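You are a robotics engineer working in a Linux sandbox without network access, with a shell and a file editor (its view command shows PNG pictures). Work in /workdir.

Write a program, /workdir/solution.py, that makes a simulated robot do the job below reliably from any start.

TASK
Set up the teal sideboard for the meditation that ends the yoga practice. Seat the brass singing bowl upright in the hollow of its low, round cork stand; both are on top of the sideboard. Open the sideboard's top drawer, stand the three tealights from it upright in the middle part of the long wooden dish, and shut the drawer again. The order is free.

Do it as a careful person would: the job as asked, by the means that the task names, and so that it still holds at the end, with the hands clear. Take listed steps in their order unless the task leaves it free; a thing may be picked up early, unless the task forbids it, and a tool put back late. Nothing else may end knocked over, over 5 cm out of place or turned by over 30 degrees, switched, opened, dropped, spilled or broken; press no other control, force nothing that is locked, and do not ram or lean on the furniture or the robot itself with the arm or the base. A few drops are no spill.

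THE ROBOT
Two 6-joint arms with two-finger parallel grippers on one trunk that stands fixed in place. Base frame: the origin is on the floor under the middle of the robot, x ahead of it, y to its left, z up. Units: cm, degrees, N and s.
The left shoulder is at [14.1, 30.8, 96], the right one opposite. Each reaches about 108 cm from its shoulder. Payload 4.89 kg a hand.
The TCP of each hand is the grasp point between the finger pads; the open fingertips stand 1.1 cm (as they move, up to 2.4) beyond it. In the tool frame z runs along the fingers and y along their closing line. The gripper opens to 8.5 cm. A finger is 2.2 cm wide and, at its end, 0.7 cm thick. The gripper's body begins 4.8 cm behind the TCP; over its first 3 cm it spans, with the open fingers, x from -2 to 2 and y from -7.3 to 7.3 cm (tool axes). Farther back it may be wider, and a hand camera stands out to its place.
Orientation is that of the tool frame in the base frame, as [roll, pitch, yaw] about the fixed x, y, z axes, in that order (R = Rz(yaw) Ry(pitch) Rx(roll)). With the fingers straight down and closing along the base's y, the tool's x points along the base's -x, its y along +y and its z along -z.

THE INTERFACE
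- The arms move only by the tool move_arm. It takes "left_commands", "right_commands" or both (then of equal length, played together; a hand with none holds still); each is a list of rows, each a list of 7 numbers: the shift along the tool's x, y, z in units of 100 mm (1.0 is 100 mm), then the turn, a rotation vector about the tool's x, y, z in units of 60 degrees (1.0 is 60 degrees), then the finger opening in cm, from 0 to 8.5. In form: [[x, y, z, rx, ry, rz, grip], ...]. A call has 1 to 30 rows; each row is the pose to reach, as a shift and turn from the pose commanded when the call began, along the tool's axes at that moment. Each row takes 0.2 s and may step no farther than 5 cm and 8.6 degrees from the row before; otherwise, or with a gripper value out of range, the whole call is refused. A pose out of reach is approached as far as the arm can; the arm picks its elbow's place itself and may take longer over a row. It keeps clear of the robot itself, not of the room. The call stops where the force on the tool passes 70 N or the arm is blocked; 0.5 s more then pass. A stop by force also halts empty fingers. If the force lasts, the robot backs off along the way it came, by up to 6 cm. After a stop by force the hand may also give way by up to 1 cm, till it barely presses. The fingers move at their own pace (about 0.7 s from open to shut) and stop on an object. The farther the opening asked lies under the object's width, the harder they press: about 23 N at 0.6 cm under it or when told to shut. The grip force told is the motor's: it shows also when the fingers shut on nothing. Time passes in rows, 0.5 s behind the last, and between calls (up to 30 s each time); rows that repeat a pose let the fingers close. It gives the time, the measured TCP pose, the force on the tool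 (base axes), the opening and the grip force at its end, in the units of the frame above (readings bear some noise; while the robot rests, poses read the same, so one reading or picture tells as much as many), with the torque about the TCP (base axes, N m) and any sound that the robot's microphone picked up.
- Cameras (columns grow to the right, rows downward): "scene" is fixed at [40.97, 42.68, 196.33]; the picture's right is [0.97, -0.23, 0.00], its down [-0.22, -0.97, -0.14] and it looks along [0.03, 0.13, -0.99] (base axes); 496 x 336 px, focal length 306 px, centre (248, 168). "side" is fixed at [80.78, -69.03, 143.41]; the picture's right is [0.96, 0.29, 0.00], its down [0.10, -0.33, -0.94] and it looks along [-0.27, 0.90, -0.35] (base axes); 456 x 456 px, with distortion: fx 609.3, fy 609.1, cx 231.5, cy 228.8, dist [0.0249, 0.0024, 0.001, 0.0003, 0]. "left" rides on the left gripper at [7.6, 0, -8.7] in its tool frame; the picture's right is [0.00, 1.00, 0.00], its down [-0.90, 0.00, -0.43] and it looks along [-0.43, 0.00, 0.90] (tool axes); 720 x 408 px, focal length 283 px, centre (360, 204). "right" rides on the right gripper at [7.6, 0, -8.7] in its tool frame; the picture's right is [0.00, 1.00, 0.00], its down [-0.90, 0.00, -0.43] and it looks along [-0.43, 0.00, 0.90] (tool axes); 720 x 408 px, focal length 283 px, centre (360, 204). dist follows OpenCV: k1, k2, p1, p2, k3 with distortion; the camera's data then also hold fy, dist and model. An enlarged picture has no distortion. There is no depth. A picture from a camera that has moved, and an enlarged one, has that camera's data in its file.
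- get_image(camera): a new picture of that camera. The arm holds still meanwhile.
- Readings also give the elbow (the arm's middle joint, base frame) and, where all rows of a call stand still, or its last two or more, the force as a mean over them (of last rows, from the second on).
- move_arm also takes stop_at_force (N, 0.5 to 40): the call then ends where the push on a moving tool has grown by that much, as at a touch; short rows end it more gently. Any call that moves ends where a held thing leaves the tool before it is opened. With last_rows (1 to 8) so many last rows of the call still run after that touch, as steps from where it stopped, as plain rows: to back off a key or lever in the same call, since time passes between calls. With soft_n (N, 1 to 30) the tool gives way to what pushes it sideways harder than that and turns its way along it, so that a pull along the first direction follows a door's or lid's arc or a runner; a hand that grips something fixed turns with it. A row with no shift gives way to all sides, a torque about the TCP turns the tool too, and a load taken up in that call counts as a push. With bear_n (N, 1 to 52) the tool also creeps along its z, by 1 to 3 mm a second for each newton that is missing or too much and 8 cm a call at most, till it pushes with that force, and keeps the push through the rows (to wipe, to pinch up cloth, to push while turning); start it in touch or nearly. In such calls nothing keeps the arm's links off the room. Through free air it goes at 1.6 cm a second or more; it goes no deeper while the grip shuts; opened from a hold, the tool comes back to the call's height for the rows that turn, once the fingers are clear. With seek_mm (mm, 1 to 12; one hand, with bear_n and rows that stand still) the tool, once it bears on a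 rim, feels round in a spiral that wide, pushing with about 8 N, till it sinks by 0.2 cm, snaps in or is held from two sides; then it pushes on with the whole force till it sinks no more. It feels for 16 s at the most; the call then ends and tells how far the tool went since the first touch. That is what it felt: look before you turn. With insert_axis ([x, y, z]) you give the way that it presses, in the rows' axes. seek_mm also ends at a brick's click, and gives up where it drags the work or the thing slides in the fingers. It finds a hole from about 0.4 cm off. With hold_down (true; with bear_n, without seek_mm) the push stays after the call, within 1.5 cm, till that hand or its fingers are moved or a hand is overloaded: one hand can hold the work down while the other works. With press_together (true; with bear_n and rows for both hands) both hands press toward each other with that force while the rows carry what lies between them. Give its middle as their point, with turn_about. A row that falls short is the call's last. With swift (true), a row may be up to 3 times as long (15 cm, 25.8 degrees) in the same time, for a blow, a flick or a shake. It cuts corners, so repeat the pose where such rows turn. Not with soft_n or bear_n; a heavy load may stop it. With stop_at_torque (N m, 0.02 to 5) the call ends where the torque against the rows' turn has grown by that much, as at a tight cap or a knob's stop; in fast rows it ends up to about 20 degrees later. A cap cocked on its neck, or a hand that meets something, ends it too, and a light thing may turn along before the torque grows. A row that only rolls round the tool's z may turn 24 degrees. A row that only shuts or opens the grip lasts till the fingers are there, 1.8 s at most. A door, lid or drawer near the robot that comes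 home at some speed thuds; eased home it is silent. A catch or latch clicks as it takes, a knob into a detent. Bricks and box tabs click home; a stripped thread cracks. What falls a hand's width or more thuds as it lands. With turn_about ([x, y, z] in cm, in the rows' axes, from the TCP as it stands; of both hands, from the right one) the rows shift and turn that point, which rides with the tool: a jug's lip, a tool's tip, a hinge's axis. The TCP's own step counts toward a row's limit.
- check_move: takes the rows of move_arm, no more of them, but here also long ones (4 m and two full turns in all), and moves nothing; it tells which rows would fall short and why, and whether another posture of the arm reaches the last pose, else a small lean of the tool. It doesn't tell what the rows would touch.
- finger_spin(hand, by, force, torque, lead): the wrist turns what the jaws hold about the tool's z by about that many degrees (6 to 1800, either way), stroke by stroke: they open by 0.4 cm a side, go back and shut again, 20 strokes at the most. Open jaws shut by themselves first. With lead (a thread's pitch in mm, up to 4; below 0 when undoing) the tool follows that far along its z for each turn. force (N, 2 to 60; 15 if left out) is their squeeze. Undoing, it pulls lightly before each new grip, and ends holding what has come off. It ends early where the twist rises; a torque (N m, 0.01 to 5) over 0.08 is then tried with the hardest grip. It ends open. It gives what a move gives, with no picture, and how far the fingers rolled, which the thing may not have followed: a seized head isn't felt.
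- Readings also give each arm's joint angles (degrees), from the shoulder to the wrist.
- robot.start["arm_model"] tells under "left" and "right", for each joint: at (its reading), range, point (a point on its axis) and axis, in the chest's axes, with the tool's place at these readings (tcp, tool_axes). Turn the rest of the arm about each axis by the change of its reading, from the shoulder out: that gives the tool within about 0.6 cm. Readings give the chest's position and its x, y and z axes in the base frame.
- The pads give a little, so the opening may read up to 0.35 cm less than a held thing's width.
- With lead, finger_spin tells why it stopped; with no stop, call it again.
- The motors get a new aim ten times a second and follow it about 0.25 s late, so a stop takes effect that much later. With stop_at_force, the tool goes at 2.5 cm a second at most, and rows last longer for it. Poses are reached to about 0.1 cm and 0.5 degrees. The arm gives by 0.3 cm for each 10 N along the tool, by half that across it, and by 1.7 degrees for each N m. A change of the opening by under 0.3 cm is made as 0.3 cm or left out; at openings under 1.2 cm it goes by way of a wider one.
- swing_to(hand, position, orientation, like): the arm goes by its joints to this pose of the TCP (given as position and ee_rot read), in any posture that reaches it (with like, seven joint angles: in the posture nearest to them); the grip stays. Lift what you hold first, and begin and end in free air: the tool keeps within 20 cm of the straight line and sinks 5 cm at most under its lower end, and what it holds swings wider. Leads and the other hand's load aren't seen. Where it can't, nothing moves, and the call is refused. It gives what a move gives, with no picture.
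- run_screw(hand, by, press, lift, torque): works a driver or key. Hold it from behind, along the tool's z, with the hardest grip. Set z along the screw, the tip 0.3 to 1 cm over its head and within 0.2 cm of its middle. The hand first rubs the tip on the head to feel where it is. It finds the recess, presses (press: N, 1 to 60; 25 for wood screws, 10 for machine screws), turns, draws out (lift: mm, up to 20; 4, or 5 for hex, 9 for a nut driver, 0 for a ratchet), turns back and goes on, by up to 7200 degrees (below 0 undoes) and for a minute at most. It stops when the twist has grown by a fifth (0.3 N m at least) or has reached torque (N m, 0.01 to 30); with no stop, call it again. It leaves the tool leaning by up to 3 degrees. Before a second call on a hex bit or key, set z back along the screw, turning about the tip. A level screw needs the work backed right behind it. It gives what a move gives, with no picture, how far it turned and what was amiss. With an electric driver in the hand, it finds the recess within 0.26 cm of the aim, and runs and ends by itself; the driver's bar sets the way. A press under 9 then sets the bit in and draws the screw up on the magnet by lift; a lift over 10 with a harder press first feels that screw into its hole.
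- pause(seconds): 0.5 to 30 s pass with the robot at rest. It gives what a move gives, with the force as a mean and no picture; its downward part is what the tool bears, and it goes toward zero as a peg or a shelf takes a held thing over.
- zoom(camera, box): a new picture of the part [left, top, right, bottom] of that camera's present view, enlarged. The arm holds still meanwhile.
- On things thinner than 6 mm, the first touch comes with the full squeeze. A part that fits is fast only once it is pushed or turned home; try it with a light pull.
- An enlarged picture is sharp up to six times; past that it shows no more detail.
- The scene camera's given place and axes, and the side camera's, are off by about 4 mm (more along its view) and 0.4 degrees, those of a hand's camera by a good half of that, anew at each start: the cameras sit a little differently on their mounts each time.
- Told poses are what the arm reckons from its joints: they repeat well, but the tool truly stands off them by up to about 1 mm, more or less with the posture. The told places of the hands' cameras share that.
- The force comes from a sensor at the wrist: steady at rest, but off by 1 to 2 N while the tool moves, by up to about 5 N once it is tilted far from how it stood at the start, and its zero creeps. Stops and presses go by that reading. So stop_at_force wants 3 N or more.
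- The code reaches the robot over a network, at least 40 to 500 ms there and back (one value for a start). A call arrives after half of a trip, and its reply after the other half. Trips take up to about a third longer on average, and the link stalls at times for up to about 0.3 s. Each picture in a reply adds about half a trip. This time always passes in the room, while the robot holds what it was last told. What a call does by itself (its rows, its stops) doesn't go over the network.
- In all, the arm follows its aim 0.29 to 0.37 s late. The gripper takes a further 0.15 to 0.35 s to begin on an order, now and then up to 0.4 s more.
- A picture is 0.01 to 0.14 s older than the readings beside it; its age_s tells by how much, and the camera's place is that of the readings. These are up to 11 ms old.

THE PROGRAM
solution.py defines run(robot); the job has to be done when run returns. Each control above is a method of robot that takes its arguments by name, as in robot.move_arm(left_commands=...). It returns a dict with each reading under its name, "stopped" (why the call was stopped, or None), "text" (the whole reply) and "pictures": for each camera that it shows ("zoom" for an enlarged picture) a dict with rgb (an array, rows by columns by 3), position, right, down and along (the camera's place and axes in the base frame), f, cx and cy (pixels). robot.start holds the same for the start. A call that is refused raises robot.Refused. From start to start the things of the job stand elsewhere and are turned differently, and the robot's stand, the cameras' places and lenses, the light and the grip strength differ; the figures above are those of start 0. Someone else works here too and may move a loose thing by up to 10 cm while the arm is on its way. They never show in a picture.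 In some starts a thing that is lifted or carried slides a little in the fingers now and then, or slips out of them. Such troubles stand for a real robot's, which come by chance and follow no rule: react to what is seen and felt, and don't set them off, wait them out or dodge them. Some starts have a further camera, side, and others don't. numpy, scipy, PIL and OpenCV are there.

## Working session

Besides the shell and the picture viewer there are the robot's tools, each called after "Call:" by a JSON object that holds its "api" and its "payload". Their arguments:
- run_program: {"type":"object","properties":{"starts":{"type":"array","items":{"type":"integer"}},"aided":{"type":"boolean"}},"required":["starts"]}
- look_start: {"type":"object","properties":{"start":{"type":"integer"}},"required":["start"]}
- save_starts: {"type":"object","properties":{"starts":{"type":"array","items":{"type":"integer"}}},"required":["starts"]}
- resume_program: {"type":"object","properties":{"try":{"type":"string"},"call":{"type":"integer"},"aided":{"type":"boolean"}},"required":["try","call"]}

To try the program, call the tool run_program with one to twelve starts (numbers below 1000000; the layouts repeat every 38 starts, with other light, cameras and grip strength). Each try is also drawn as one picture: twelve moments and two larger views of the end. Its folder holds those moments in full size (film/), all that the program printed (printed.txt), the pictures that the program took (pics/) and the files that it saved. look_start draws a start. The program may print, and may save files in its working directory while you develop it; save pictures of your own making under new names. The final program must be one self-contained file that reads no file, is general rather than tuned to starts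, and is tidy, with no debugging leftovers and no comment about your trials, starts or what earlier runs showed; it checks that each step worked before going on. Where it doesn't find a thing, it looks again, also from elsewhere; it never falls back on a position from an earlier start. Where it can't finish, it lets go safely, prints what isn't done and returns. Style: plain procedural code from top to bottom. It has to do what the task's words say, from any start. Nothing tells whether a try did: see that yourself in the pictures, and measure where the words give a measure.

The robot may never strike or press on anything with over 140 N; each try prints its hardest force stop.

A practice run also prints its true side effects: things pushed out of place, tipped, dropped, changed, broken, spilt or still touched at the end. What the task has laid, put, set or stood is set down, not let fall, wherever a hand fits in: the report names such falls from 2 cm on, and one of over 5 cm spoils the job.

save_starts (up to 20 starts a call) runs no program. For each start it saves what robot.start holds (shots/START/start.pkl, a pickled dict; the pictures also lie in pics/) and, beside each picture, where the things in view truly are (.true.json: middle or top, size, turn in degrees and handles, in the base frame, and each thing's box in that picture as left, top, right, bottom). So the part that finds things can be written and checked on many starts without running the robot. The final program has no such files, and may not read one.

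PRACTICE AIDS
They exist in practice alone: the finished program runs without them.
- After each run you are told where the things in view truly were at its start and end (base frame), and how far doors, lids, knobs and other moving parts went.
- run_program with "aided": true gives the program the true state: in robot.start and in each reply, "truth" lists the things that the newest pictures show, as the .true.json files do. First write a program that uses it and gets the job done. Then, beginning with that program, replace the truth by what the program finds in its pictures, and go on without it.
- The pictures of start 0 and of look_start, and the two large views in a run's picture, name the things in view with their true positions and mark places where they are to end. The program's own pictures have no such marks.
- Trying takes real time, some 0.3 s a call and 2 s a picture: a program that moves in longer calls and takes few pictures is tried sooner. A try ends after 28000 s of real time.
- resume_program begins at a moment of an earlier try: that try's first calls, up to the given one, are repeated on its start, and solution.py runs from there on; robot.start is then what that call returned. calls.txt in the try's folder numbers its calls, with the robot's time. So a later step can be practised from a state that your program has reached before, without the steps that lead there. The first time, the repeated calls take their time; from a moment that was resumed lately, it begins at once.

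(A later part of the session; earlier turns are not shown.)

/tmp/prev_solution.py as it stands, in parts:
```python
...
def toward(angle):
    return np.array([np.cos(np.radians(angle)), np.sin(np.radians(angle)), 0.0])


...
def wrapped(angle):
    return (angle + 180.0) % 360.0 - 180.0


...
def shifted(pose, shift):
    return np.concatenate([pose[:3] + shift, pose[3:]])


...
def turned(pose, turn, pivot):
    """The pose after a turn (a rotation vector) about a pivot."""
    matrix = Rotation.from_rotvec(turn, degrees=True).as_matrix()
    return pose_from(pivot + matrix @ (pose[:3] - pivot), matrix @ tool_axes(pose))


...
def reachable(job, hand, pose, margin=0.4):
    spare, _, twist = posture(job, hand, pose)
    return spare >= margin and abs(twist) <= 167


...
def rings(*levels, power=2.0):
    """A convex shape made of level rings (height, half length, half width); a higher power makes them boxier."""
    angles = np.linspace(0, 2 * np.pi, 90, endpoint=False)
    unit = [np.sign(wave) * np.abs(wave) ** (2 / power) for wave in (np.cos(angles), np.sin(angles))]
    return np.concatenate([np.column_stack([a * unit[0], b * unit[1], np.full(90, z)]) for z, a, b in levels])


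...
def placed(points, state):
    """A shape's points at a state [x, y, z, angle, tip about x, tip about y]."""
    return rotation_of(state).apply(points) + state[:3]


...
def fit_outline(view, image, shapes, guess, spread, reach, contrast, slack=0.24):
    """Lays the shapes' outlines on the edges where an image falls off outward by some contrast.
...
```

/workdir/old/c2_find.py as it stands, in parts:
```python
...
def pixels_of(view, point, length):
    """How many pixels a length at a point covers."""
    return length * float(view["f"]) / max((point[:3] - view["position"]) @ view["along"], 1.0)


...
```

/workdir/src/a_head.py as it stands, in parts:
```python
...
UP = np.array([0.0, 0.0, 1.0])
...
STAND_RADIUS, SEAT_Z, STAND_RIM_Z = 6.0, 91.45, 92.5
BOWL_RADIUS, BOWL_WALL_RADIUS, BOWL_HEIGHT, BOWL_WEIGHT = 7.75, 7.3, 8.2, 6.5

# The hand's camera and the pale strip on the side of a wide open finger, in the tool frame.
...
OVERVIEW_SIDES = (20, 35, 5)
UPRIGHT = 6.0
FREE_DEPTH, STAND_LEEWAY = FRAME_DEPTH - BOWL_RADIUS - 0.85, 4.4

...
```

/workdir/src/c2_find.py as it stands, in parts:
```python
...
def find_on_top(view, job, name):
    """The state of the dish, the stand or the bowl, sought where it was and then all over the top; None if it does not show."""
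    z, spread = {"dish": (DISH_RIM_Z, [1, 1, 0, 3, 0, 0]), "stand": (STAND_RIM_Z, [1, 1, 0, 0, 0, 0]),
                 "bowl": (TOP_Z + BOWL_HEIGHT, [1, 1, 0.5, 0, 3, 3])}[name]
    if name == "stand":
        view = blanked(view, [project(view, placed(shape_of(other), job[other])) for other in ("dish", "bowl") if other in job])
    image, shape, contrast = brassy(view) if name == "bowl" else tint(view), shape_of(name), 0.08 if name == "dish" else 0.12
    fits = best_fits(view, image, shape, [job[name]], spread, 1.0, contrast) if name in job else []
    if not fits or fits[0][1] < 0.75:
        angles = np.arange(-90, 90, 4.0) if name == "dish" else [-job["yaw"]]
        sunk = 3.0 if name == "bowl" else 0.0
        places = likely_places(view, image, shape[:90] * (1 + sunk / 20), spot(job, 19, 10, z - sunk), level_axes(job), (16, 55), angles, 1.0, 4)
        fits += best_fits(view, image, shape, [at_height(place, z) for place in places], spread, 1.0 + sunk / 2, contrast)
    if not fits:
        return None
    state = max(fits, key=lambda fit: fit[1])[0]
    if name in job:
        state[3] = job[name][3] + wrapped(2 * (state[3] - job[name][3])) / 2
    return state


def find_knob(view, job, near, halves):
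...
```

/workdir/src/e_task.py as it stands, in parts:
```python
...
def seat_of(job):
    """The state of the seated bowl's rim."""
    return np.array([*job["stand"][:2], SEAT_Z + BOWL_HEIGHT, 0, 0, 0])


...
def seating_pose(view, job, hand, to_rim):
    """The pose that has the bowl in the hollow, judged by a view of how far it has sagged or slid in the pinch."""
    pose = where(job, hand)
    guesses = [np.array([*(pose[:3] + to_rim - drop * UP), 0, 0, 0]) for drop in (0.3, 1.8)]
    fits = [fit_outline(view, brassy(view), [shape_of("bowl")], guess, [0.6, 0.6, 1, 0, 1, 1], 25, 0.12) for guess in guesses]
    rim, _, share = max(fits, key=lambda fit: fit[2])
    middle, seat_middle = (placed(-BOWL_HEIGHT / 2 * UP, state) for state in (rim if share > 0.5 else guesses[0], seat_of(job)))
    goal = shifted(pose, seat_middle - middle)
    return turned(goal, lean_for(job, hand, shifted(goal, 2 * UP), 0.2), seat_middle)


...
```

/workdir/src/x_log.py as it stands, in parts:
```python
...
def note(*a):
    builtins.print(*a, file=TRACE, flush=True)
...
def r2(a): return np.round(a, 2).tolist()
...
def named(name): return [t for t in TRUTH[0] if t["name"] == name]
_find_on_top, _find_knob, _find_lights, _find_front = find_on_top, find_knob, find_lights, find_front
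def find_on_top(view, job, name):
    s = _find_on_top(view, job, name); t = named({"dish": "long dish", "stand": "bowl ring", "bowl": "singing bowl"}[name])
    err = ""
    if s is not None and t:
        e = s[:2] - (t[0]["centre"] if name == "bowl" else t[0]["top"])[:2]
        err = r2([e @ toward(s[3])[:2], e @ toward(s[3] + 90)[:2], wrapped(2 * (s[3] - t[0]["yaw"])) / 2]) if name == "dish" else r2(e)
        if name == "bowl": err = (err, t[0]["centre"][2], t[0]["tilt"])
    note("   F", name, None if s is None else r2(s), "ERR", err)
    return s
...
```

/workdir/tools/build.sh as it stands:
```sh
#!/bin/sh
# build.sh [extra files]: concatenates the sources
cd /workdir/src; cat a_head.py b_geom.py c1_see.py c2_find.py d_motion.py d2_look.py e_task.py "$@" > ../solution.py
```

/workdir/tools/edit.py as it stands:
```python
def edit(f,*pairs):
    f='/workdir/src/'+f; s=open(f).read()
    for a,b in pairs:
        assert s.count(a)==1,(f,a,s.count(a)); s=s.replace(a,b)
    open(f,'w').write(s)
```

```bash
cd /workdir; python3 - <<'EOF'
import sys; sys.path.insert(0,'tools')
from edit import edit
edit('a_head.py',
('UPRIGHT = 6.0\n','UPRIGHT, HARMLESS_SAG = 5.0, 3.0\n'),
('BOWL_RADIUS, BOWL_WALL_RADIUS, BOWL_HEIGHT, BOWL_WEIGHT = 7.75, 7.3, 8.2, 6.5\n',
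 'BOWL_RADIUS, BOWL_WALL_RADIUS, BOWL_MOUTH_RADIUS = 7.75, 7.3, 7.2\nBOWL_HEIGHT, BOWL_WEIGHT = 8.2, 6.5\n'))
edit('c2_find.py',
('''def find_on_top(view, job, name):
''','''def tips_of_bowl(view, bowl):
    """How far the bowl tips about x and y. The inner edge of its bright rim tells that more truly than its outline does."""
    mouth, reach = rings((0, BOWL_MOUTH_RADIUS, BOWL_MOUTH_RADIUS)), np.clip(pixels_of(view, bowl, 0.7), 4, 25)
    state, _, share = fit_outline(view, -view["brightness"], [mouth], bowl, [0.5, 0.5, 0.5, 0, 8, 8], reach, 0.12)
    return state[4:] if share > 0.9 else bowl[4:]


def find_on_top(view, job, name):
'''),
('''        state[3] = job[name][3] + wrapped(2 * (state[3] - job[name][3])) / 2
''','''        state[3] = job[name][3] + wrapped(2 * (state[3] - job[name][3])) / 2
    if name == "bowl":
        state[4:] = tips_of_bowl(view, state)
'''))
edit('e_task.py',
('''    """The pose that has the bowl in the hollow, judged by a view of how far it has sagged or slid in the pinch."""
''','''    """The pose that has the bowl upright in the hollow, judged by a view of how far it has sagged or slid in the pinch."""
'''),
('''    middle, seat_middle = (placed(-BOWL_HEIGHT / 2 * UP, state) for state in (rim if share > 0.5 else guesses[0], seat_of(job)))
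    goal = shifted(pose, seat_middle - middle)
''','''    rim = rim if share > 0.5 else guesses[0]
    middle, seat_middle = (placed(-BOWL_HEIGHT / 2 * UP, state) for state in (rim, seat_of(job)))
    sag = np.array([*tips_of_bowl(view, rim), 0])
    righting = -sag * (1 - HARMLESS_SAG / max(np.linalg.norm(sag), HARMLESS_SAG))
    goal = turned(shifted(pose, seat_middle - middle), righting, seat_middle)
'''))
EOF
cat >> src/x_log.py <<'EOF'
_tips = tips_of_bowl
def tips_of_bowl(view, bowl):
    r = _tips(view, bowl); t = named("singing bowl")
    note("   TIPS", r2(r), round(float(np.hypot(*r)), 1), "outline", r2(bowl[4:]), "true", t[0]["tilt"] if t else ""); return r
EOF
cat src/x_only_bowl.py; cat > src/x_tilt.py <<'EOF'

# ================= the first seating is made crooked on purpose
_lower = lower_into_stand
CROOKED = [True]
def lower_into_stand(robot, job, hand, goal):
    if CROOKED[0]:
        CROOKED[0] = False
        angle = int(abs(robot.start["pictures"]["scene"]["position"][0]) * 1000) % 360
        for a in (angle, angle + 180, angle + 90):
            crooked = turned(goal, 9 * toward(a), placed(-BOWL_HEIGHT / 2 * UP, seat_of(job)))
            if reachable(job, hand, shifted(crooked, 2 * UP), 0.2): break
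        note("## CROOKED", a); goal = crooked
    return _lower(robot, job, hand, goal)
EOF
tools/build.sh x_log.py
```

```text
def run(robot):
    job = {"now": robot.start, "arms": {hand: arm_measures(robot.start, hand) for hand in HANDS},
           "opening": dict.fromkeys(HANDS, 8.5), "hand": "left", "held": None, "opened": 0.0, "slots": [SLOTS[0], SLOTS[2], SLOTS[1]]}
    survey(robot, job)
    attempt(robot, job, draw_stand_forward, 1)
    look(robot, job, "left", "end")
```

Call:
{"api": "run_program", "payload": {"starts": [41018,41001], "aided": true}}

```text
start 41018: the program ran to its end; ended at 412 s after 173 calls; force stops 0; side effects: none; picture: runs/042_start41018/film.png
truly, at the start (base frame, cm): singing bowl middle [86.6, 31.4, 94.7], turned 82.0 degrees; bowl ring top [90.8, 14.2, 91.3], turned -10.0 degrees; top drawer of the sideboard middle [73.1, -10.0, 78.3], slid to 0.0 (shut 0.0, open 24.0); long dish top [73.2, 0.5, 91.3], turned -90.0 degrees; ink flower tile middle [76.6, 49.5, 98.7], turned -122.0 degrees
truly, at the end (base frame, cm): singing bowl middle [86.8, 13.9, 95.7], turned 88.0 degrees; bowl ring top [86.8, 13.8, 91.3], turned -10.0 degrees; top drawer of the sideboard middle [73.1, -10.0, 78.3], slid to -0.0 (shut 0.0, open 24.0); tealight middle [73.0, 0.1, 92.1], turned 44.0 degrees; long dish top [73.2, 0.5, 91.3], turned -90.0 degrees; tealight middle [73.1, -5.6, 92.1], turned -90.0 degrees; tealight middle [73.1, 6.4, 92.1], turned 136.0 degrees; white conch shell middle [72.7, -55.3, 96.8], turned -145.0 degrees; ink flower tile middle [76.6, 49.5, 98.7], turned -122.0 degrees; cork lid middle [87.5, 51.0, 126.6], turned -90.0 degrees; blue speckled glass ball middle [87.5, 51.0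, 133.9], turned -90.0 degrees; carved stopper middle [85.0, 80.0, 102.1], turned -90.0 degrees
truly, parts that move: top drawer of the sideboard slides from 0 (shut) to 240 (open) mm: 0 at the start, 0 to 240 on the way, -0 at the end; second drawer of the sideboard slides from 0 (shut) to 240 (open) mm: 0 at the start, 0 to 0 on the way, 0 at the end; middle drawer of the sideboard slides from 0 (shut) to 240 (open) mm: 0 at the start, 0 to 0 on the way, 0 at the end; left glass door of the sideboard turns from 0 (shut) to 105 (open) degrees: 0 at the start, 0 to 0 on the way, 0 at the end

start 41001: the program ran to its end; ended at 484 s after 180 calls; force stops 0; side effects: none; picture: runs/042_start41001/film.png
truly, at the start (base frame, cm): singing bowl middle [93.2, 26.0, 94.7], turned -177.0 degrees; bowl ring top [94.0, 7.2, 91.3], turned -70.0 degrees; top drawer of the sideboard middle [78.1, -10.0, 78.3], slid to 0.0 (shut 0.0, open 24.0); long dish top [78.2, 0.5, 91.3], turned -90.0 degrees; long wooden dish middle [78.2, 0.5, 93.0], turned -90.0 degrees; ink flower tile middle [81.6, 49.5, 98.7], turned -122.0 degrees; lace runner middle [69.8, -12.3, 90.5], its own corners [[65.4, 41.9, 90.6], [64.9, -66.0, 90.6], [73.4, -66.5, 90.6], [73.8, 41.5, 90.6]], 100% lying open
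truly, at the end (base frame, cm): singing bowl middle [92.2, 7.2, 95.7], turned -175.0 degrees; bowl ring top [92.1, 7.1, 91.3], turned -70.0 degrees; top drawer of the sideboard middle [78.1, -10.0, 78.3], slid to 0.0 (shut 0.0, open 24.0); tealight middle [78.2, -5.6, 92.1], turned -171.0 degrees; long dish top [78.2, 0.5, 91.3], turned -90.0 degrees; tealight middle [78.2, 6.4, 92.1], turned -78.0 degrees; tealight middle [78.3, 0.5, 92.1], turned -97.0 degrees; white conch shell middle [77.7, -55.3, 96.8], turned -145.0 degrees; ink flower tile middle [81.6, 49.5, 98.7], turned -122.0 degrees
truly, parts that move: top drawer of the sideboard slides from 0 (shut) to 240 (open) mm: 0 at the start, 0 to 240 on the way, 0 at the end; second drawer of the sideboard slides from 0 (shut) to 240 (open) mm: 0 at the start, 0 to 0 on the way, 0 at the end; middle drawer of the sideboard slides from 0 (shut) to 240 (open) mm: 0 at the start, 0 to 0 on the way, 0 at the end; left glass door of the sideboard turns from 0 (shut) to 105 (open) degrees: 0 at the start, 0 to 0 on the way, 0 at the end; right glass door of the sideboard turns from 0 (shut) to 105 (open) degrees: 0 at the start, 0 to 0 on the way, 0 at the end
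```

```bash
cd /workdir; for s in 41018 41001; do echo == $s; awk '/look take_bowl/{f=1} f' runs/042_start$s/trace.txt | head -34 | cut -c1-140; done; grep -h WICK runs/042*/trace.txt | tr '\n' ' '
```

```text
== 41018
146 look take_bowl/seat_bowl
   TIPS [-0.31, -0.34] 0.5 outline [-0.23, -3.43] true 0
   F bowl [86.55, 31.41, 98.2, 0.0, -0.31, -0.34] ERR ([-0.05, 0.01], 94.7, 0)
147 t 355.6 l 2 [82.22, 25.54, 97.31, 144.7, -29.9, -0.6] uv (23.1, 35.54) F [0.5, 0.7, -1.2] w 0.83 {} 
148 t 357.2 l 4 [82.19, 25.55, 97.48, 145.2, -29.9, 0.5] uv (23.07, 35.55) F [2.1, 1.1, -4.7] w 0.83 {} 
149 t 358.6 l 3 [81.68, 25.49, 97.55, 145.3, -30.2, 0.7] uv (22.56, 35.49) F [1.1, 1.3, -6.0] w 0.83 {'stop_at_force': 8} 
150 t 361.9 l 10 [81.65, 25.5, 104.07, 145.1, -30.0, 0.2] uv (22.53, 35.5) F [1.0, 1.2, -8.2] w 0.96 {'stop_at_force': 12} 
151 t 363.6 l 4 [79.88, 24.03, 103.97, 144.7, -30.2, -0.5] uv (20.76, 34.03) F [1.2, 1.1, -8.0] w 0.96 {'stop_at_force': 12} 
152 look bring_bowl_beside_stand/seat_bowl
   F stand [87.06, 14.06, 92.5, 0.0, 0.0, 0.0] ERR [-0.04, -0.14]
   TIPS [-7.44, -0.07] 7.4 outline [-2.76, -0.84] true 7
153 t 371.3 l 22 [81.73, 7.47, 103.98, 143.0, -27.7, -4.2] uv (22.61, 17.47) F [1.4, 1.3, -7.7] w 0.96 {'stop_at_force': 12} 
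154 look seat_bowl/attempt
   TIPS [-0.0, -1.7] 1.7 outline [-0.03, -1.2] true 4
155 t 374.5 l 11 [83.04, 7.49, 101.47, 143.0, -27.7, -4.2] uv (23.92, 17.49) F [1.1, 0.7, -7.1] w 0.96 {'stop_at_force': 5} 
156 t 379.4 l 20 [83.05, 7.49, 98.9, 142.8, -27.4, -4.6] uv (23.93, 17.49) F [0.9, 1.1, -5.9] w 0.91 {'stop_at_force': 3.5} stopped in row 2
157 t 381.0 l 4 [83.0, 7.45, 98.85, 142.6, -27.4, -5.0] uv (23.88, 17.45) F [0.6, 0.7, -1.0] w 0.91 {} 
158 t 382.7 l 4 [83.02, 7.51, 98.34, 142.8, -27.5, -4.5] uv (23.9, 17.51) F [0.0, 0.6, -6.0] w 0.91 {} 
159 t 384.2 l 4 [82.97, 7.49, 98.29, 142.6, -27.5, -5.0] uv (23.85, 17.49) F [2.3, 1.1, -4.1] w 0.91 {} 
160 t 385.8 l 4 [82.9, 7.47, 98.11, 142.7, -27.5, -5.1] uv (23.78, 17.47) F [0.1, 0.8, -1.0] w 0.88 {} 
161 t 387.4 l 4 [82.89, 7.48, 98.0, 142.7, -27.5, -5.2] uv (23.77, 17.48) F [-1.6, 0.5, 1.1] w 0.83 {} 
162 t 389.9 l 2 [82.9, 7.48, 98.0, 142.8, -27.5, -5.2] uv (23.78, 17.48) F [1.1, 0.6, -1.2] w 3.51 {} 
163 t 391.7 l 5 [83.02, 7.48, 99.7, 142.6, -27.4, -4.4] uv (23.9, 17.48) F [1.2, 1.2, -1.8] w 3.51 {} 
164 t 393.5 l 5 [83.0, 7.47, 103.98, 142.6, -27.4, -4.4] uv (23.88, 17.47) F [1.4, 0.7, -1.9] w 3.51 {} 
165 t 395.2 l 5 [82.98, 7.49, 108.5, 142.6, -27.4, -4.4] uv (23.86, 17.49) F [1.3, 0.7, -1.7] w 3.51 {} 
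166 look confirm/seat_bowl
   TIPS [1.44, -0.62] 1.6 outline [1.14, 2.26] true 2
   F bowl [86.75, 13.78, 99.68, 0.0, 1.44, -0.62] ERR ([-0.05, -0.12], 95.7, 2)
167 t 398.2 l 10 [55.11, 7.47, 108.48, 142.7, -27.5, -4.5] uv (-4.01, 17.47) F [1.8, 0.6, -1.5] w 3.51 {} 
168 t 401.9 l 15 [55.14, 8.71, 119.22, 71.5, -5.0, -2.2] uv (-3.98, 18.71) F [0.5, 0.3, -0.8] w 8.48 {} 
169 t 405.9 l 16 [55.14, 9.95, 129.99, 0.0, 18.1, 0.1] uv (-3.98, 19.95) F [0.8, 0.4, -1.1] w 8.48 {} 
170 t 407.5 l 4 [59.1, 10.04, 130.01, 0.0, 18.0, 0.1] uv (-0.02, 20.04) F [0.3, -0.2, -0.6] w 8.48 {} 
171 look overview/inspect
   TIPS [2.0, 0.49] 2.1 outline [0.86, 0.4] true 2
== 41001
155 look take_bowl/seat_bowl
   TIPS [-0.36, 0.04] 0.4 outline [2.2, -2.3] true 0
   F bowl [93.31, 25.88, 98.37, 0.0, -0.36, 0.04] ERR ([0.11, -0.12], 94.7, 0)
156 t 423.3 l 2 [88.86, 20.01, 97.38, 145.4, -30.0, 0.8] uv (24.77, 30.09) F [-0.2, -1.1, -0.3] w 0.81 {} 
157 t 425.2 l 4 [89.02, 20.06, 97.57, 145.3, -30.0, 0.7] uv (24.93, 30.14) F [0.1, -0.7, -5.5] w 0.81 {} 
158 t 427.7 l 6 [86.61, 20.09, 97.87, 144.4, -30.0, -1.2] uv (22.52, 30.17) F [0.7, -0.5, -6.3] w 0.81 {'stop_at_force': 8} 
159 t 431.2 l 9 [86.59, 20.09, 103.89, 144.3, -30.0, -1.3] uv (22.5, 30.17) F [0.2, -0.1, -7.2] w 0.81 {'stop_at_force': 12} 
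160 t 433.6 l 6 [84.83, 17.0, 104.12, 145.0, -29.9, -0.0] uv (20.74, 27.09) F [0.5, -0.3, -6.5] w 0.81 {'stop_at_force': 12} 
161 look bring_bowl_beside_stand/seat_bowl
   F stand [91.99, 7.01, 92.5, 0.0, 0.0, 0.0] ERR [0.19, -0.19]
   TIPS [-0.5, 2.26] 2.3 outline [0.63, -0.57] true 2
162 t 441.7 l 22 [86.55, 0.98, 104.14, 145.0, -30.0, 0.1] uv (22.46, 11.06) F [-0.3, -0.6, -7.2] w 0.81 {'stop_at_force': 12} 
163 look seat_bowl/attempt
   TIPS [-0.82, 2.51] 2.6 outline [-0.34, -0.29] true 1
164 t 446.8 l 17 [88.01, 1.07, 99.86, 145.0, -30.0, 0.1] uv (23.92, 11.15) F [-0.1, -1.1, -6.0] w 0.81 {'stop_at_force': 5} 
165 t 450.5 l 20 [88.0, 1.01, 98.23, 145.0, -30.0, -0.0] uv (23.91, 11.09) F [0.1, -0.1, -5.2] w 0.81 {'stop_at_force': 3.5} stopped in row 
166 t 452.3 l 4 [87.97, 1.0, 98.18, 144.8, -30.0, -0.4] uv (23.88, 11.08) F [1.0, 0.1, 0.7] w 0.81 {} 
167 t 454.1 l 4 [87.93, 1.01, 98.11, 144.6, -30.0, -0.7] uv (23.84, 11.09) F [0.6, -0.2, 3.6] w 0.81 {} 
168 t 456.8 l 2 [87.92, 1.02, 98.11, 144.6, -30.1, -0.8] uv (23.83, 11.1) F [0.7, -0.8, 0.0] w 3.56 {} 
169 t 458.8 l 5 [88.05, 1.04, 99.72, 145.0, -29.9, 0.0] uv (23.96, 11.12) F [-0.1, -0.6, -0.5] w 3.56 {} 
170 t 460.7 l 5 [87.99, 1.05, 103.97, 145.0, -29.9, 0.0] uv (23.9, 11.13) F [0.4, -0.4, -1.1] w 3.56 {} 
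171 t 462.7 l 5 [87.99, 1.06, 106.95, 145.0, -29.9, 0.0] uv (23.9, 11.14) F [0.0, -0.4, -0.3] w 3.56 {} 
172 look confirm/seat_bowl
   TIPS [1.23, -2.16] 2.5 outline [0.52, 0.65] true 2
   F bowl [92.14, 6.98, 99.84, 0.0, 1.23, -2.16] ERR ([-0.06, -0.22], 95.7, 2)
173 t 466.4 l 10 [60.08, 1.09, 106.87, 145.0, -30.0, 0.0] uv (-4.01, 11.18) F [0.2, -0.8, -0.4] w 3.56 {} 
174 t 470.6 l 16 [60.1, 5.49, 118.43, 72.5, -6.0, 0.1] uv (-3.99, 15.58) F [0.6, -0.3, -0.3] w 8.51 {} 
175 t 474.8 l 16 [60.11, 9.97, 129.98, -0.1, 18.0, -0.1] uv (-3.98, 20.06) F [0.3, 0.1, -0.2] w 8.51 {} 
176 t 476.8 l 4 [64.11, 9.9, 130.03, -0.0, 17.9, -0.1] uv (0.02, 19.99) F [-0.4, 0.2, -0.4] w 8.51 {} 
177 look overview/inspect
   TIPS [1.23, -0.22] 1.2 outline [0.62, 0.32] true 2
   F bowl [92.41, 6.82, 99.31, 0.0, 1.23, -0.22] ERR ([0.21, -0.38], 95.7, 2)
   F dish [77.98, 0.4, 95.55, -90.25, 0.0, 0.0] ERR [0.1, -0.22, -0.25]
   F lights [[78.17, 0.26, 92.95], [78.03, -5.76, 92.95], [78.07, 6.23, 92.95]] ERR [[-0.13, -0.24], [-0.17, -0.16], [-0.13, -0.17]] true [(
   WICK True 1.331 0    WICK True 0.558 0    WICK True 1.353 0    WICK True 0.663 0    WICK True 1.001 0    WICK True 0.431 0 
```

```bash
cd /workdir; cat >> src/x_tilt.py <<'EOF'
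def stood_places(job): return [0, 0, 0]
def look_into_dish(*a): pass
def locate_knob(robot, job, _l=locate_knob): _l(robot, job)
EOF
tools/build.sh x_log.py x_tilt.py; cat > tools/tips.sh <<'EOF'
#!/bin/sh
for r in "$@"; do echo "== $r"; awk '/ look /{tag=$3} /TIPS/{ if (tag ~ /confirm\/seat_bowl|seat_bowl\/attempt|inspect/) printf "%s est %s true %s; ", substr(tag,1,9), $4, $NF } /^## /{printf "\n  %s\n  ", $0}' $r/trace.txt; echo; done
EOF
chmod +x tools/tips.sh
```

```text
(no output)
```

Call:
{"api": "run_program", "payload": {"starts": [41002,41004,41012,41019,41020,41021], "aided": true}}

```text
start 41002: the program ran to its end; ended at 135 s after 57 calls; force stops 0; side effects: none; picture: runs/043_start41002/film.png
truly, at the start (base frame, cm): singing bowl middle [44.5, 81.3, 94.7], turned -45.0 degrees; bowl ring top [67.7, 75.8, 91.3], turned 18.0 degrees; top drawer of the sideboard middle [69.3, 48.2, 78.3], slid to 0.0 (shut 0.0, open 24.0); long dish top [62.0, 55.7, 91.3], turned -45.0 degrees; long wooden dish middle [62.0, 55.7, 93.0], turned -45.0 degrees; lace runner middle [65.1, 40.7, 90.5], its own corners [[23.6, 75.9, 90.6], [99.7, -0.7, 90.6], [106.0, 4.9, 90.6], [29.9, 81.5, 90.6]], 100% lying open
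truly, at the end (base frame, cm): singing bowl middle [64.7, 73.0, 95.6], turned -41.0 degrees; bowl ring top [64.7, 73.0, 91.3], turned 17.0 degrees; top drawer of the sideboard middle [69.3, 48.2, 78.3], slid to 0.0 (shut 0.0, open 24.0); long dish top [62.0, 55.7, 91.3], turned -45.0 degrees; long wooden dish middle [62.0, 55.7, 93.0], turned -45.0 degrees
truly, parts that move: top drawer of the sideboard slides from 0 (shut) to 240 (open) mm: 0 at the start, 0 to 0 on the way, 0 at the end; second drawer of the sideboard slides from 0 (shut) to 240 (open) mm: 0 at the start, 0 to 0 on the way, 0 at the end; middle drawer of the sideboard slides from 0 (shut) to 240 (open) mm: 0 at the start, 0 to 0 on the way, 0 at the end

start 41004: the program ran to its end; ended at 143 s after 62 calls; force stops 0; side effects: none; picture: runs/043_start41004/film.png
truly, at the start (base frame, cm): singing bowl middle [88.0, 32.3, 94.7], turned -2.0 degrees; bowl ring top [96.3, 12.1, 91.3], turned -115.0 degrees; top drawer of the sideboard middle [78.1, -10.0, 78.3], slid to 0.0 (shut 0.0, open 24.0); long dish top [78.2, 0.5, 91.3], turned -90.0 degrees; lace runner middle [69.8, -12.3, 90.5], its own corners [[65.4, 42.0, 90.6], [64.9, -66.0, 90.6], [73.4, -66.5, 90.6], [73.8, 41.5, 90.6]], 100% lying open; round white shell middle [77.0, -34.8, 99.9], turned -165.0 degrees; long wooden dish middle [78.2, 0.5, 93.0], turned -90.0 degrees
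truly, at the end (base frame, cm): singing bowl middle [92.1, 12.1, 95.6], turned 3.0 degrees; bowl ring top [92.1, 12.1, 91.3], turned -115.0 degrees; top drawer of the sideboard middle [78.1, -10.0, 78.3], slid to 0.0 (shut 0.0, open 24.0); long dish top [78.2, 0.5, 91.3], turned -90.0 degrees; white conch shell middle [77.7, -55.3, 96.8], turned -145.0 degrees; ink flower tile middle [81.6, 49.5, 98.7], turned -122.0 degrees
truly, parts that move: top drawer of the sideboard slides from 0 (shut) to 240 (open) mm: 0 at the start, 0 to 0 on the way, 0 at the end; second drawer of the sideboard slides from 0 (shut) to 240 (open) mm: 0 at the start, 0 to 0 on the way, 0 at the end; middle drawer of the sideboard slides from 0 (shut) to 240 (open) mm: 0 at the start, 0 to 0 on the way, 0 at the end

start 41012: the program ran to its end; ended at 214 s after 86 calls; force stops 0; side effects: none; picture: runs/043_start41012/film.png
truly, at the start (base frame, cm): singing bowl middle [98.6, 26.8, 94.7], turned -81.0 degrees; bowl ring top [98.1, 7.0, 91.3], turned 3.0 degrees; top drawer of the sideboard middle [83.1, -15.0, 78.3], slid to 0.0 (shut 0.0, open 24.0); long dish top [83.2, -4.5, 91.3], turned -90.0 degrees; lace runner middle [74.8, -17.3, 90.5], its own corners [[70.4, 37.0, 90.6], [69.9, -71.0, 90.6], [78.4, -71.5, 90.6], [78.8, 36.5, 90.6]], 100% lying open
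truly, at the end (base frame, cm): singing bowl middle [96.6, 6.9, 95.6], turned -72.0 degrees; bowl ring top [96.6, 6.9, 91.3], turned 5.0 degrees; top drawer of the sideboard middle [83.1, -15.0, 78.3], slid to 0.0 (shut 0.0, open 24.0); long dish top [83.2, -4.5, 91.3], turned -90.0 degrees
truly, parts that move: top drawer of the sideboard slides from 0 (shut) to 240 (open) mm: 0 at the start, 0 to 0 on the way, 0 at the end; second drawer of the sideboard slides from 0 (shut) to 240 (open) mm: 0 at the start, 0 to 0 on the way, 0 at the end; middle drawer of the sideboard slides from 0 (shut) to 240 (open) mm: 0 at the start, 0 to 0 on the way, 0 at the end
Setback: the bowl does not sit upright in the hollow.

start 41019: the program ran to its end; ended at 129 s after 53 calls; force stops 0; side effects: none; picture: runs/043_start41019/film.png
truly, at the start (base frame, cm): singing bowl middle [87.7, 30.8, 94.7], turned -90.0 degrees; bowl ring top [99.4, 15.4, 91.3], turned -88.0 degrees; top drawer of the sideboard middle [83.1, -10.0, 78.3], slid to 0.0 (shut 0.0, open 24.0); long dish top [83.2, 0.5, 91.3], turned -90.0 degrees
truly, at the end (base frame, cm): singing bowl middle [96.9, 15.3, 95.7], turned -86.0 degrees; bowl ring top [96.9, 15.2, 91.3], turned -88.0 degrees; top drawer of the sideboard middle [83.1, -10.0, 78.3], slid to 0.0 (shut 0.0, open 24.0); long dish top [83.2, 0.5, 91.3], turned -90.0 degrees
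truly, parts that move: top drawer of the sideboard slides from 0 (shut) to 240 (open) mm: 0 at the start, 0 to 0 on the way, 0 at the end; second drawer of the sideboard slides from 0 (shut) to 240 (open) mm: 0 at the start, 0 to 0 on the way, 0 at the end; middle drawer of the sideboard slides from 0 (shut) to 240 (open) mm: 0 at the start, 0 to 0 on the way, 0 at the end

start 41020: the program ran to its end; ended at 271 s after 117 calls; force stops 0; side effects: none; picture: runs/043_start41020/film.png
truly, at the start (base frame, cm): singing bowl middle [92.4, 24.9, 94.7], turned -174.0 degrees; bowl ring top [98.3, 7.4, 91.3], turned -176.0 degrees; top drawer of the sideboard middle [83.1, -15.0, 78.3], slid to 0.0 (shut 0.0, open 24.0); long dish top [85.0, -7.6, 91.4], turned -1.0 degrees; round white shell middle [82.0, -39.8, 99.9], turned -165.0 degrees; lace runner middle [74.8, -17.3, 90.5], its own corners [[70.4, 36.9, 90.6], [69.9, -71.0, 90.6], [78.4, -71.5, 90.6], [78.8, 36.5, 90.6]], 100% lying open; candle glass middle [86.2, -29.2, 98.0], turned -90.0 degrees; pale blue candle middle [86.2, -29.2, 96.6], turned -90.0 degrees; small wooden plinth middle [82.5, -39.2, 93.6], turned -100.0 degrees; long wooden dish middle [85.0, -7.6, 93.1], turned -1.0 degrees; sailboat picture in the dark frame middle [98.5, -47.0, 107.8], turned -97.0 degrees
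truly, at the end (base frame, cm): singing bowl middle [97.0, 7.7, 95.7], turned -163.0 degrees; bowl ring top [97.0, 7.6, 91.3], turned -174.0 degrees; top drawer of the sideboard middle [83.1, -15.0, 78.3], slid to 0.0 (shut 0.0, open 24.0); long dish top [85.0, -7.6, 91.4], turned -1.0 degrees
truly, parts that move: top drawer of the sideboard slides from 0 (shut) to 240 (open) mm: 0 at the start, 0 to 0 on the way, 0 at the end; second drawer of the sideboard slides from 0 (shut) to 240 (open) mm: 0 at the start, 0 to 0 on the way, 0 at the end; middle drawer of the sideboard slides from 0 (shut) to 240 (open) mm: 0 at the start, 0 to 0 on the way, 0 at the end
Setback: the bowl does not sit upright in the hollow.
Setback: the bowl does not sit upright in the hollow.

start 41021: the program ran to its end; ended at 218 s after 84 calls; force stops 0; side effects: none; picture: runs/043_start41021/film.png
truly, at the start (base frame, cm): singing bowl middle [92.0, 29.3, 94.7], turned -6.0 degrees; bowl ring top [96.4, 5.8, 91.3], turned -137.0 degrees; top drawer of the sideboard middle [78.1, -10.0, 78.3], slid to 0.0 (shut 0.0, open 24.0); long dish top [78.2, 0.5, 91.3], turned -90.0 degrees; lace runner middle [69.8, -12.3, 90.5], its own corners [[65.4, 42.0, 90.6], [64.9, -66.0, 90.6], [73.4, -66.5, 90.6], [73.8, 41.5, 90.6]], 100% lying open; round white shell middle [77.0, -34.8, 99.9], turned -165.0 degrees; candle glass middle [81.2, -24.2, 98.0], turned -90.0 degrees; pale blue candle middle [81.2, -24.2, 96.6], turned -90.0 degrees
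truly, at the end (base frame, cm): singing bowl middle [92.2, 5.7, 95.6], turned 2.0 degrees; bowl ring top [92.2, 5.7, 91.3], turned -135.0 degrees; top drawer of the sideboard middle [78.1, -10.0, 78.3], slid to 0.0 (shut 0.0, open 24.0); long dish top [78.2, 0.5, 91.3], turned -90.0 degrees; white conch shell middle [77.7, -55.3, 96.8], turned -145.0 degrees; ink flower tile middle [81.6, 49.5, 98.7], turned -122.0 degrees
truly, parts that move: top drawer of the sideboard slides from 0 (shut) to 240 (open) mm: 0 at the start, 0 to 0 on the way, 0 at the end; second drawer of the sideboard slides from 0 (shut) to 240 (open) mm: 0 at the start, 0 to 0 on the way, 0 at the end; middle drawer of the sideboard slides from 0 (shut) to 240 (open) mm: 0 at the start, 0 to 0 on the way, 0 at the end
Setback: the bowl does not sit upright in the hollow.
```

```bash
cd /workdir; tools/tips.sh runs/043*
```

```text
== runs/043_start41002
seat_bowl est 0.9 true 1; 
  ## CROOKED 250
  confirm/s est 3.3 true 1; overview/ est 1.1 true 1; 
== runs/043_start41004
seat_bowl est 0.5 true 0; 
  ## CROOKED 30
  confirm/s est 1.8 true 2; overview/ est 3.3 true 2; 
== runs/043_start41012
seat_bowl est 4.8 true 2; 
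  ## CROOKED 10
  confirm/s est 6.6 true 7; 
  ## Setback: the bowl does not sit upright in the hollow.
  seat_bowl est 5.5 true 3; confirm/s est 1.4 true 1; overview/ est 0.5 true 1; 
== runs/043_start41019
seat_bowl est 2.5 true 4; 
  ## CROOKED 340
  confirm/s est 4.7 true 5; overview/ est 5.2 true 5; 
== runs/043_start41020
seat_bowl est 0.8 true 0; 
  ## CROOKED 20
  confirm/s est 8.1 true 8; 
  ## Setback: the bowl does not sit upright in the hollow.
  seat_bowl est 5.6 true 5; confirm/s est 14.7 true 15; 
  ## Setback: the bowl does not sit upright in the hollow.
  seat_bowl est 5.0 true 4; confirm/s est 2.9 true 2; overview/ est 1.5 true 2; 
== runs/043_start41021
seat_bowl est 4.3 true 1; 
  ## CROOKED 300
  confirm/s est 7.9 true 8; 
  ## Setback: the bowl does not sit upright in the hollow.
  seat_bowl est 4.8 true 2; confirm/s est 1.5 true 1; overview/ est 1.2 true 1; 
```

```bash
cd /workdir; ls; ls keep; ls runs | tail -20; cat tools/build.sh; wc -l src/*.py
```

```text
keep
old
pics
runs
shots
solution.py
src
start0
tools
trace.txt
view
solution_v1.py
solution_v2.py
src_v1
src_v2
041_start41012
041_start41013
041_start41014
041_start41015
041_start41016
041_start41017
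041_start41018
041_start41019
041_start41020
041_start41021
041_start41022
041_start41023
042_start41001
042_start41018
043_start41002
043_start41004
043_start41012
043_start41019
043_start41020
043_start41021
#!/bin/sh
# build.sh [extra files]: concatenates the sources
cd /workdir/src; cat a_head.py b_geom.py c1_see.py c2_find.py d_motion.py d2_look.py e_task.py "$@" > ../solution.py
   50 src/a_head.py
  214 src/b_geom.py
  128 src/c1_see.py
  175 src/c2_find.py
   63 src/d2_look.py
  137 src/d_motion.py
  598 src/e_task.py
   28 src/x_drop.py
   28 src/x_drop2.py
   10 src/x_flip.py
   74 src/x_log.py
    7 src/x_only_bowl.py
    3 src/x_p2.py
   15 src/x_probe.py
   16 src/x_tilt.py
   36 src/x_truth.py
   15 src/x_zoom.py
 1597 total
```

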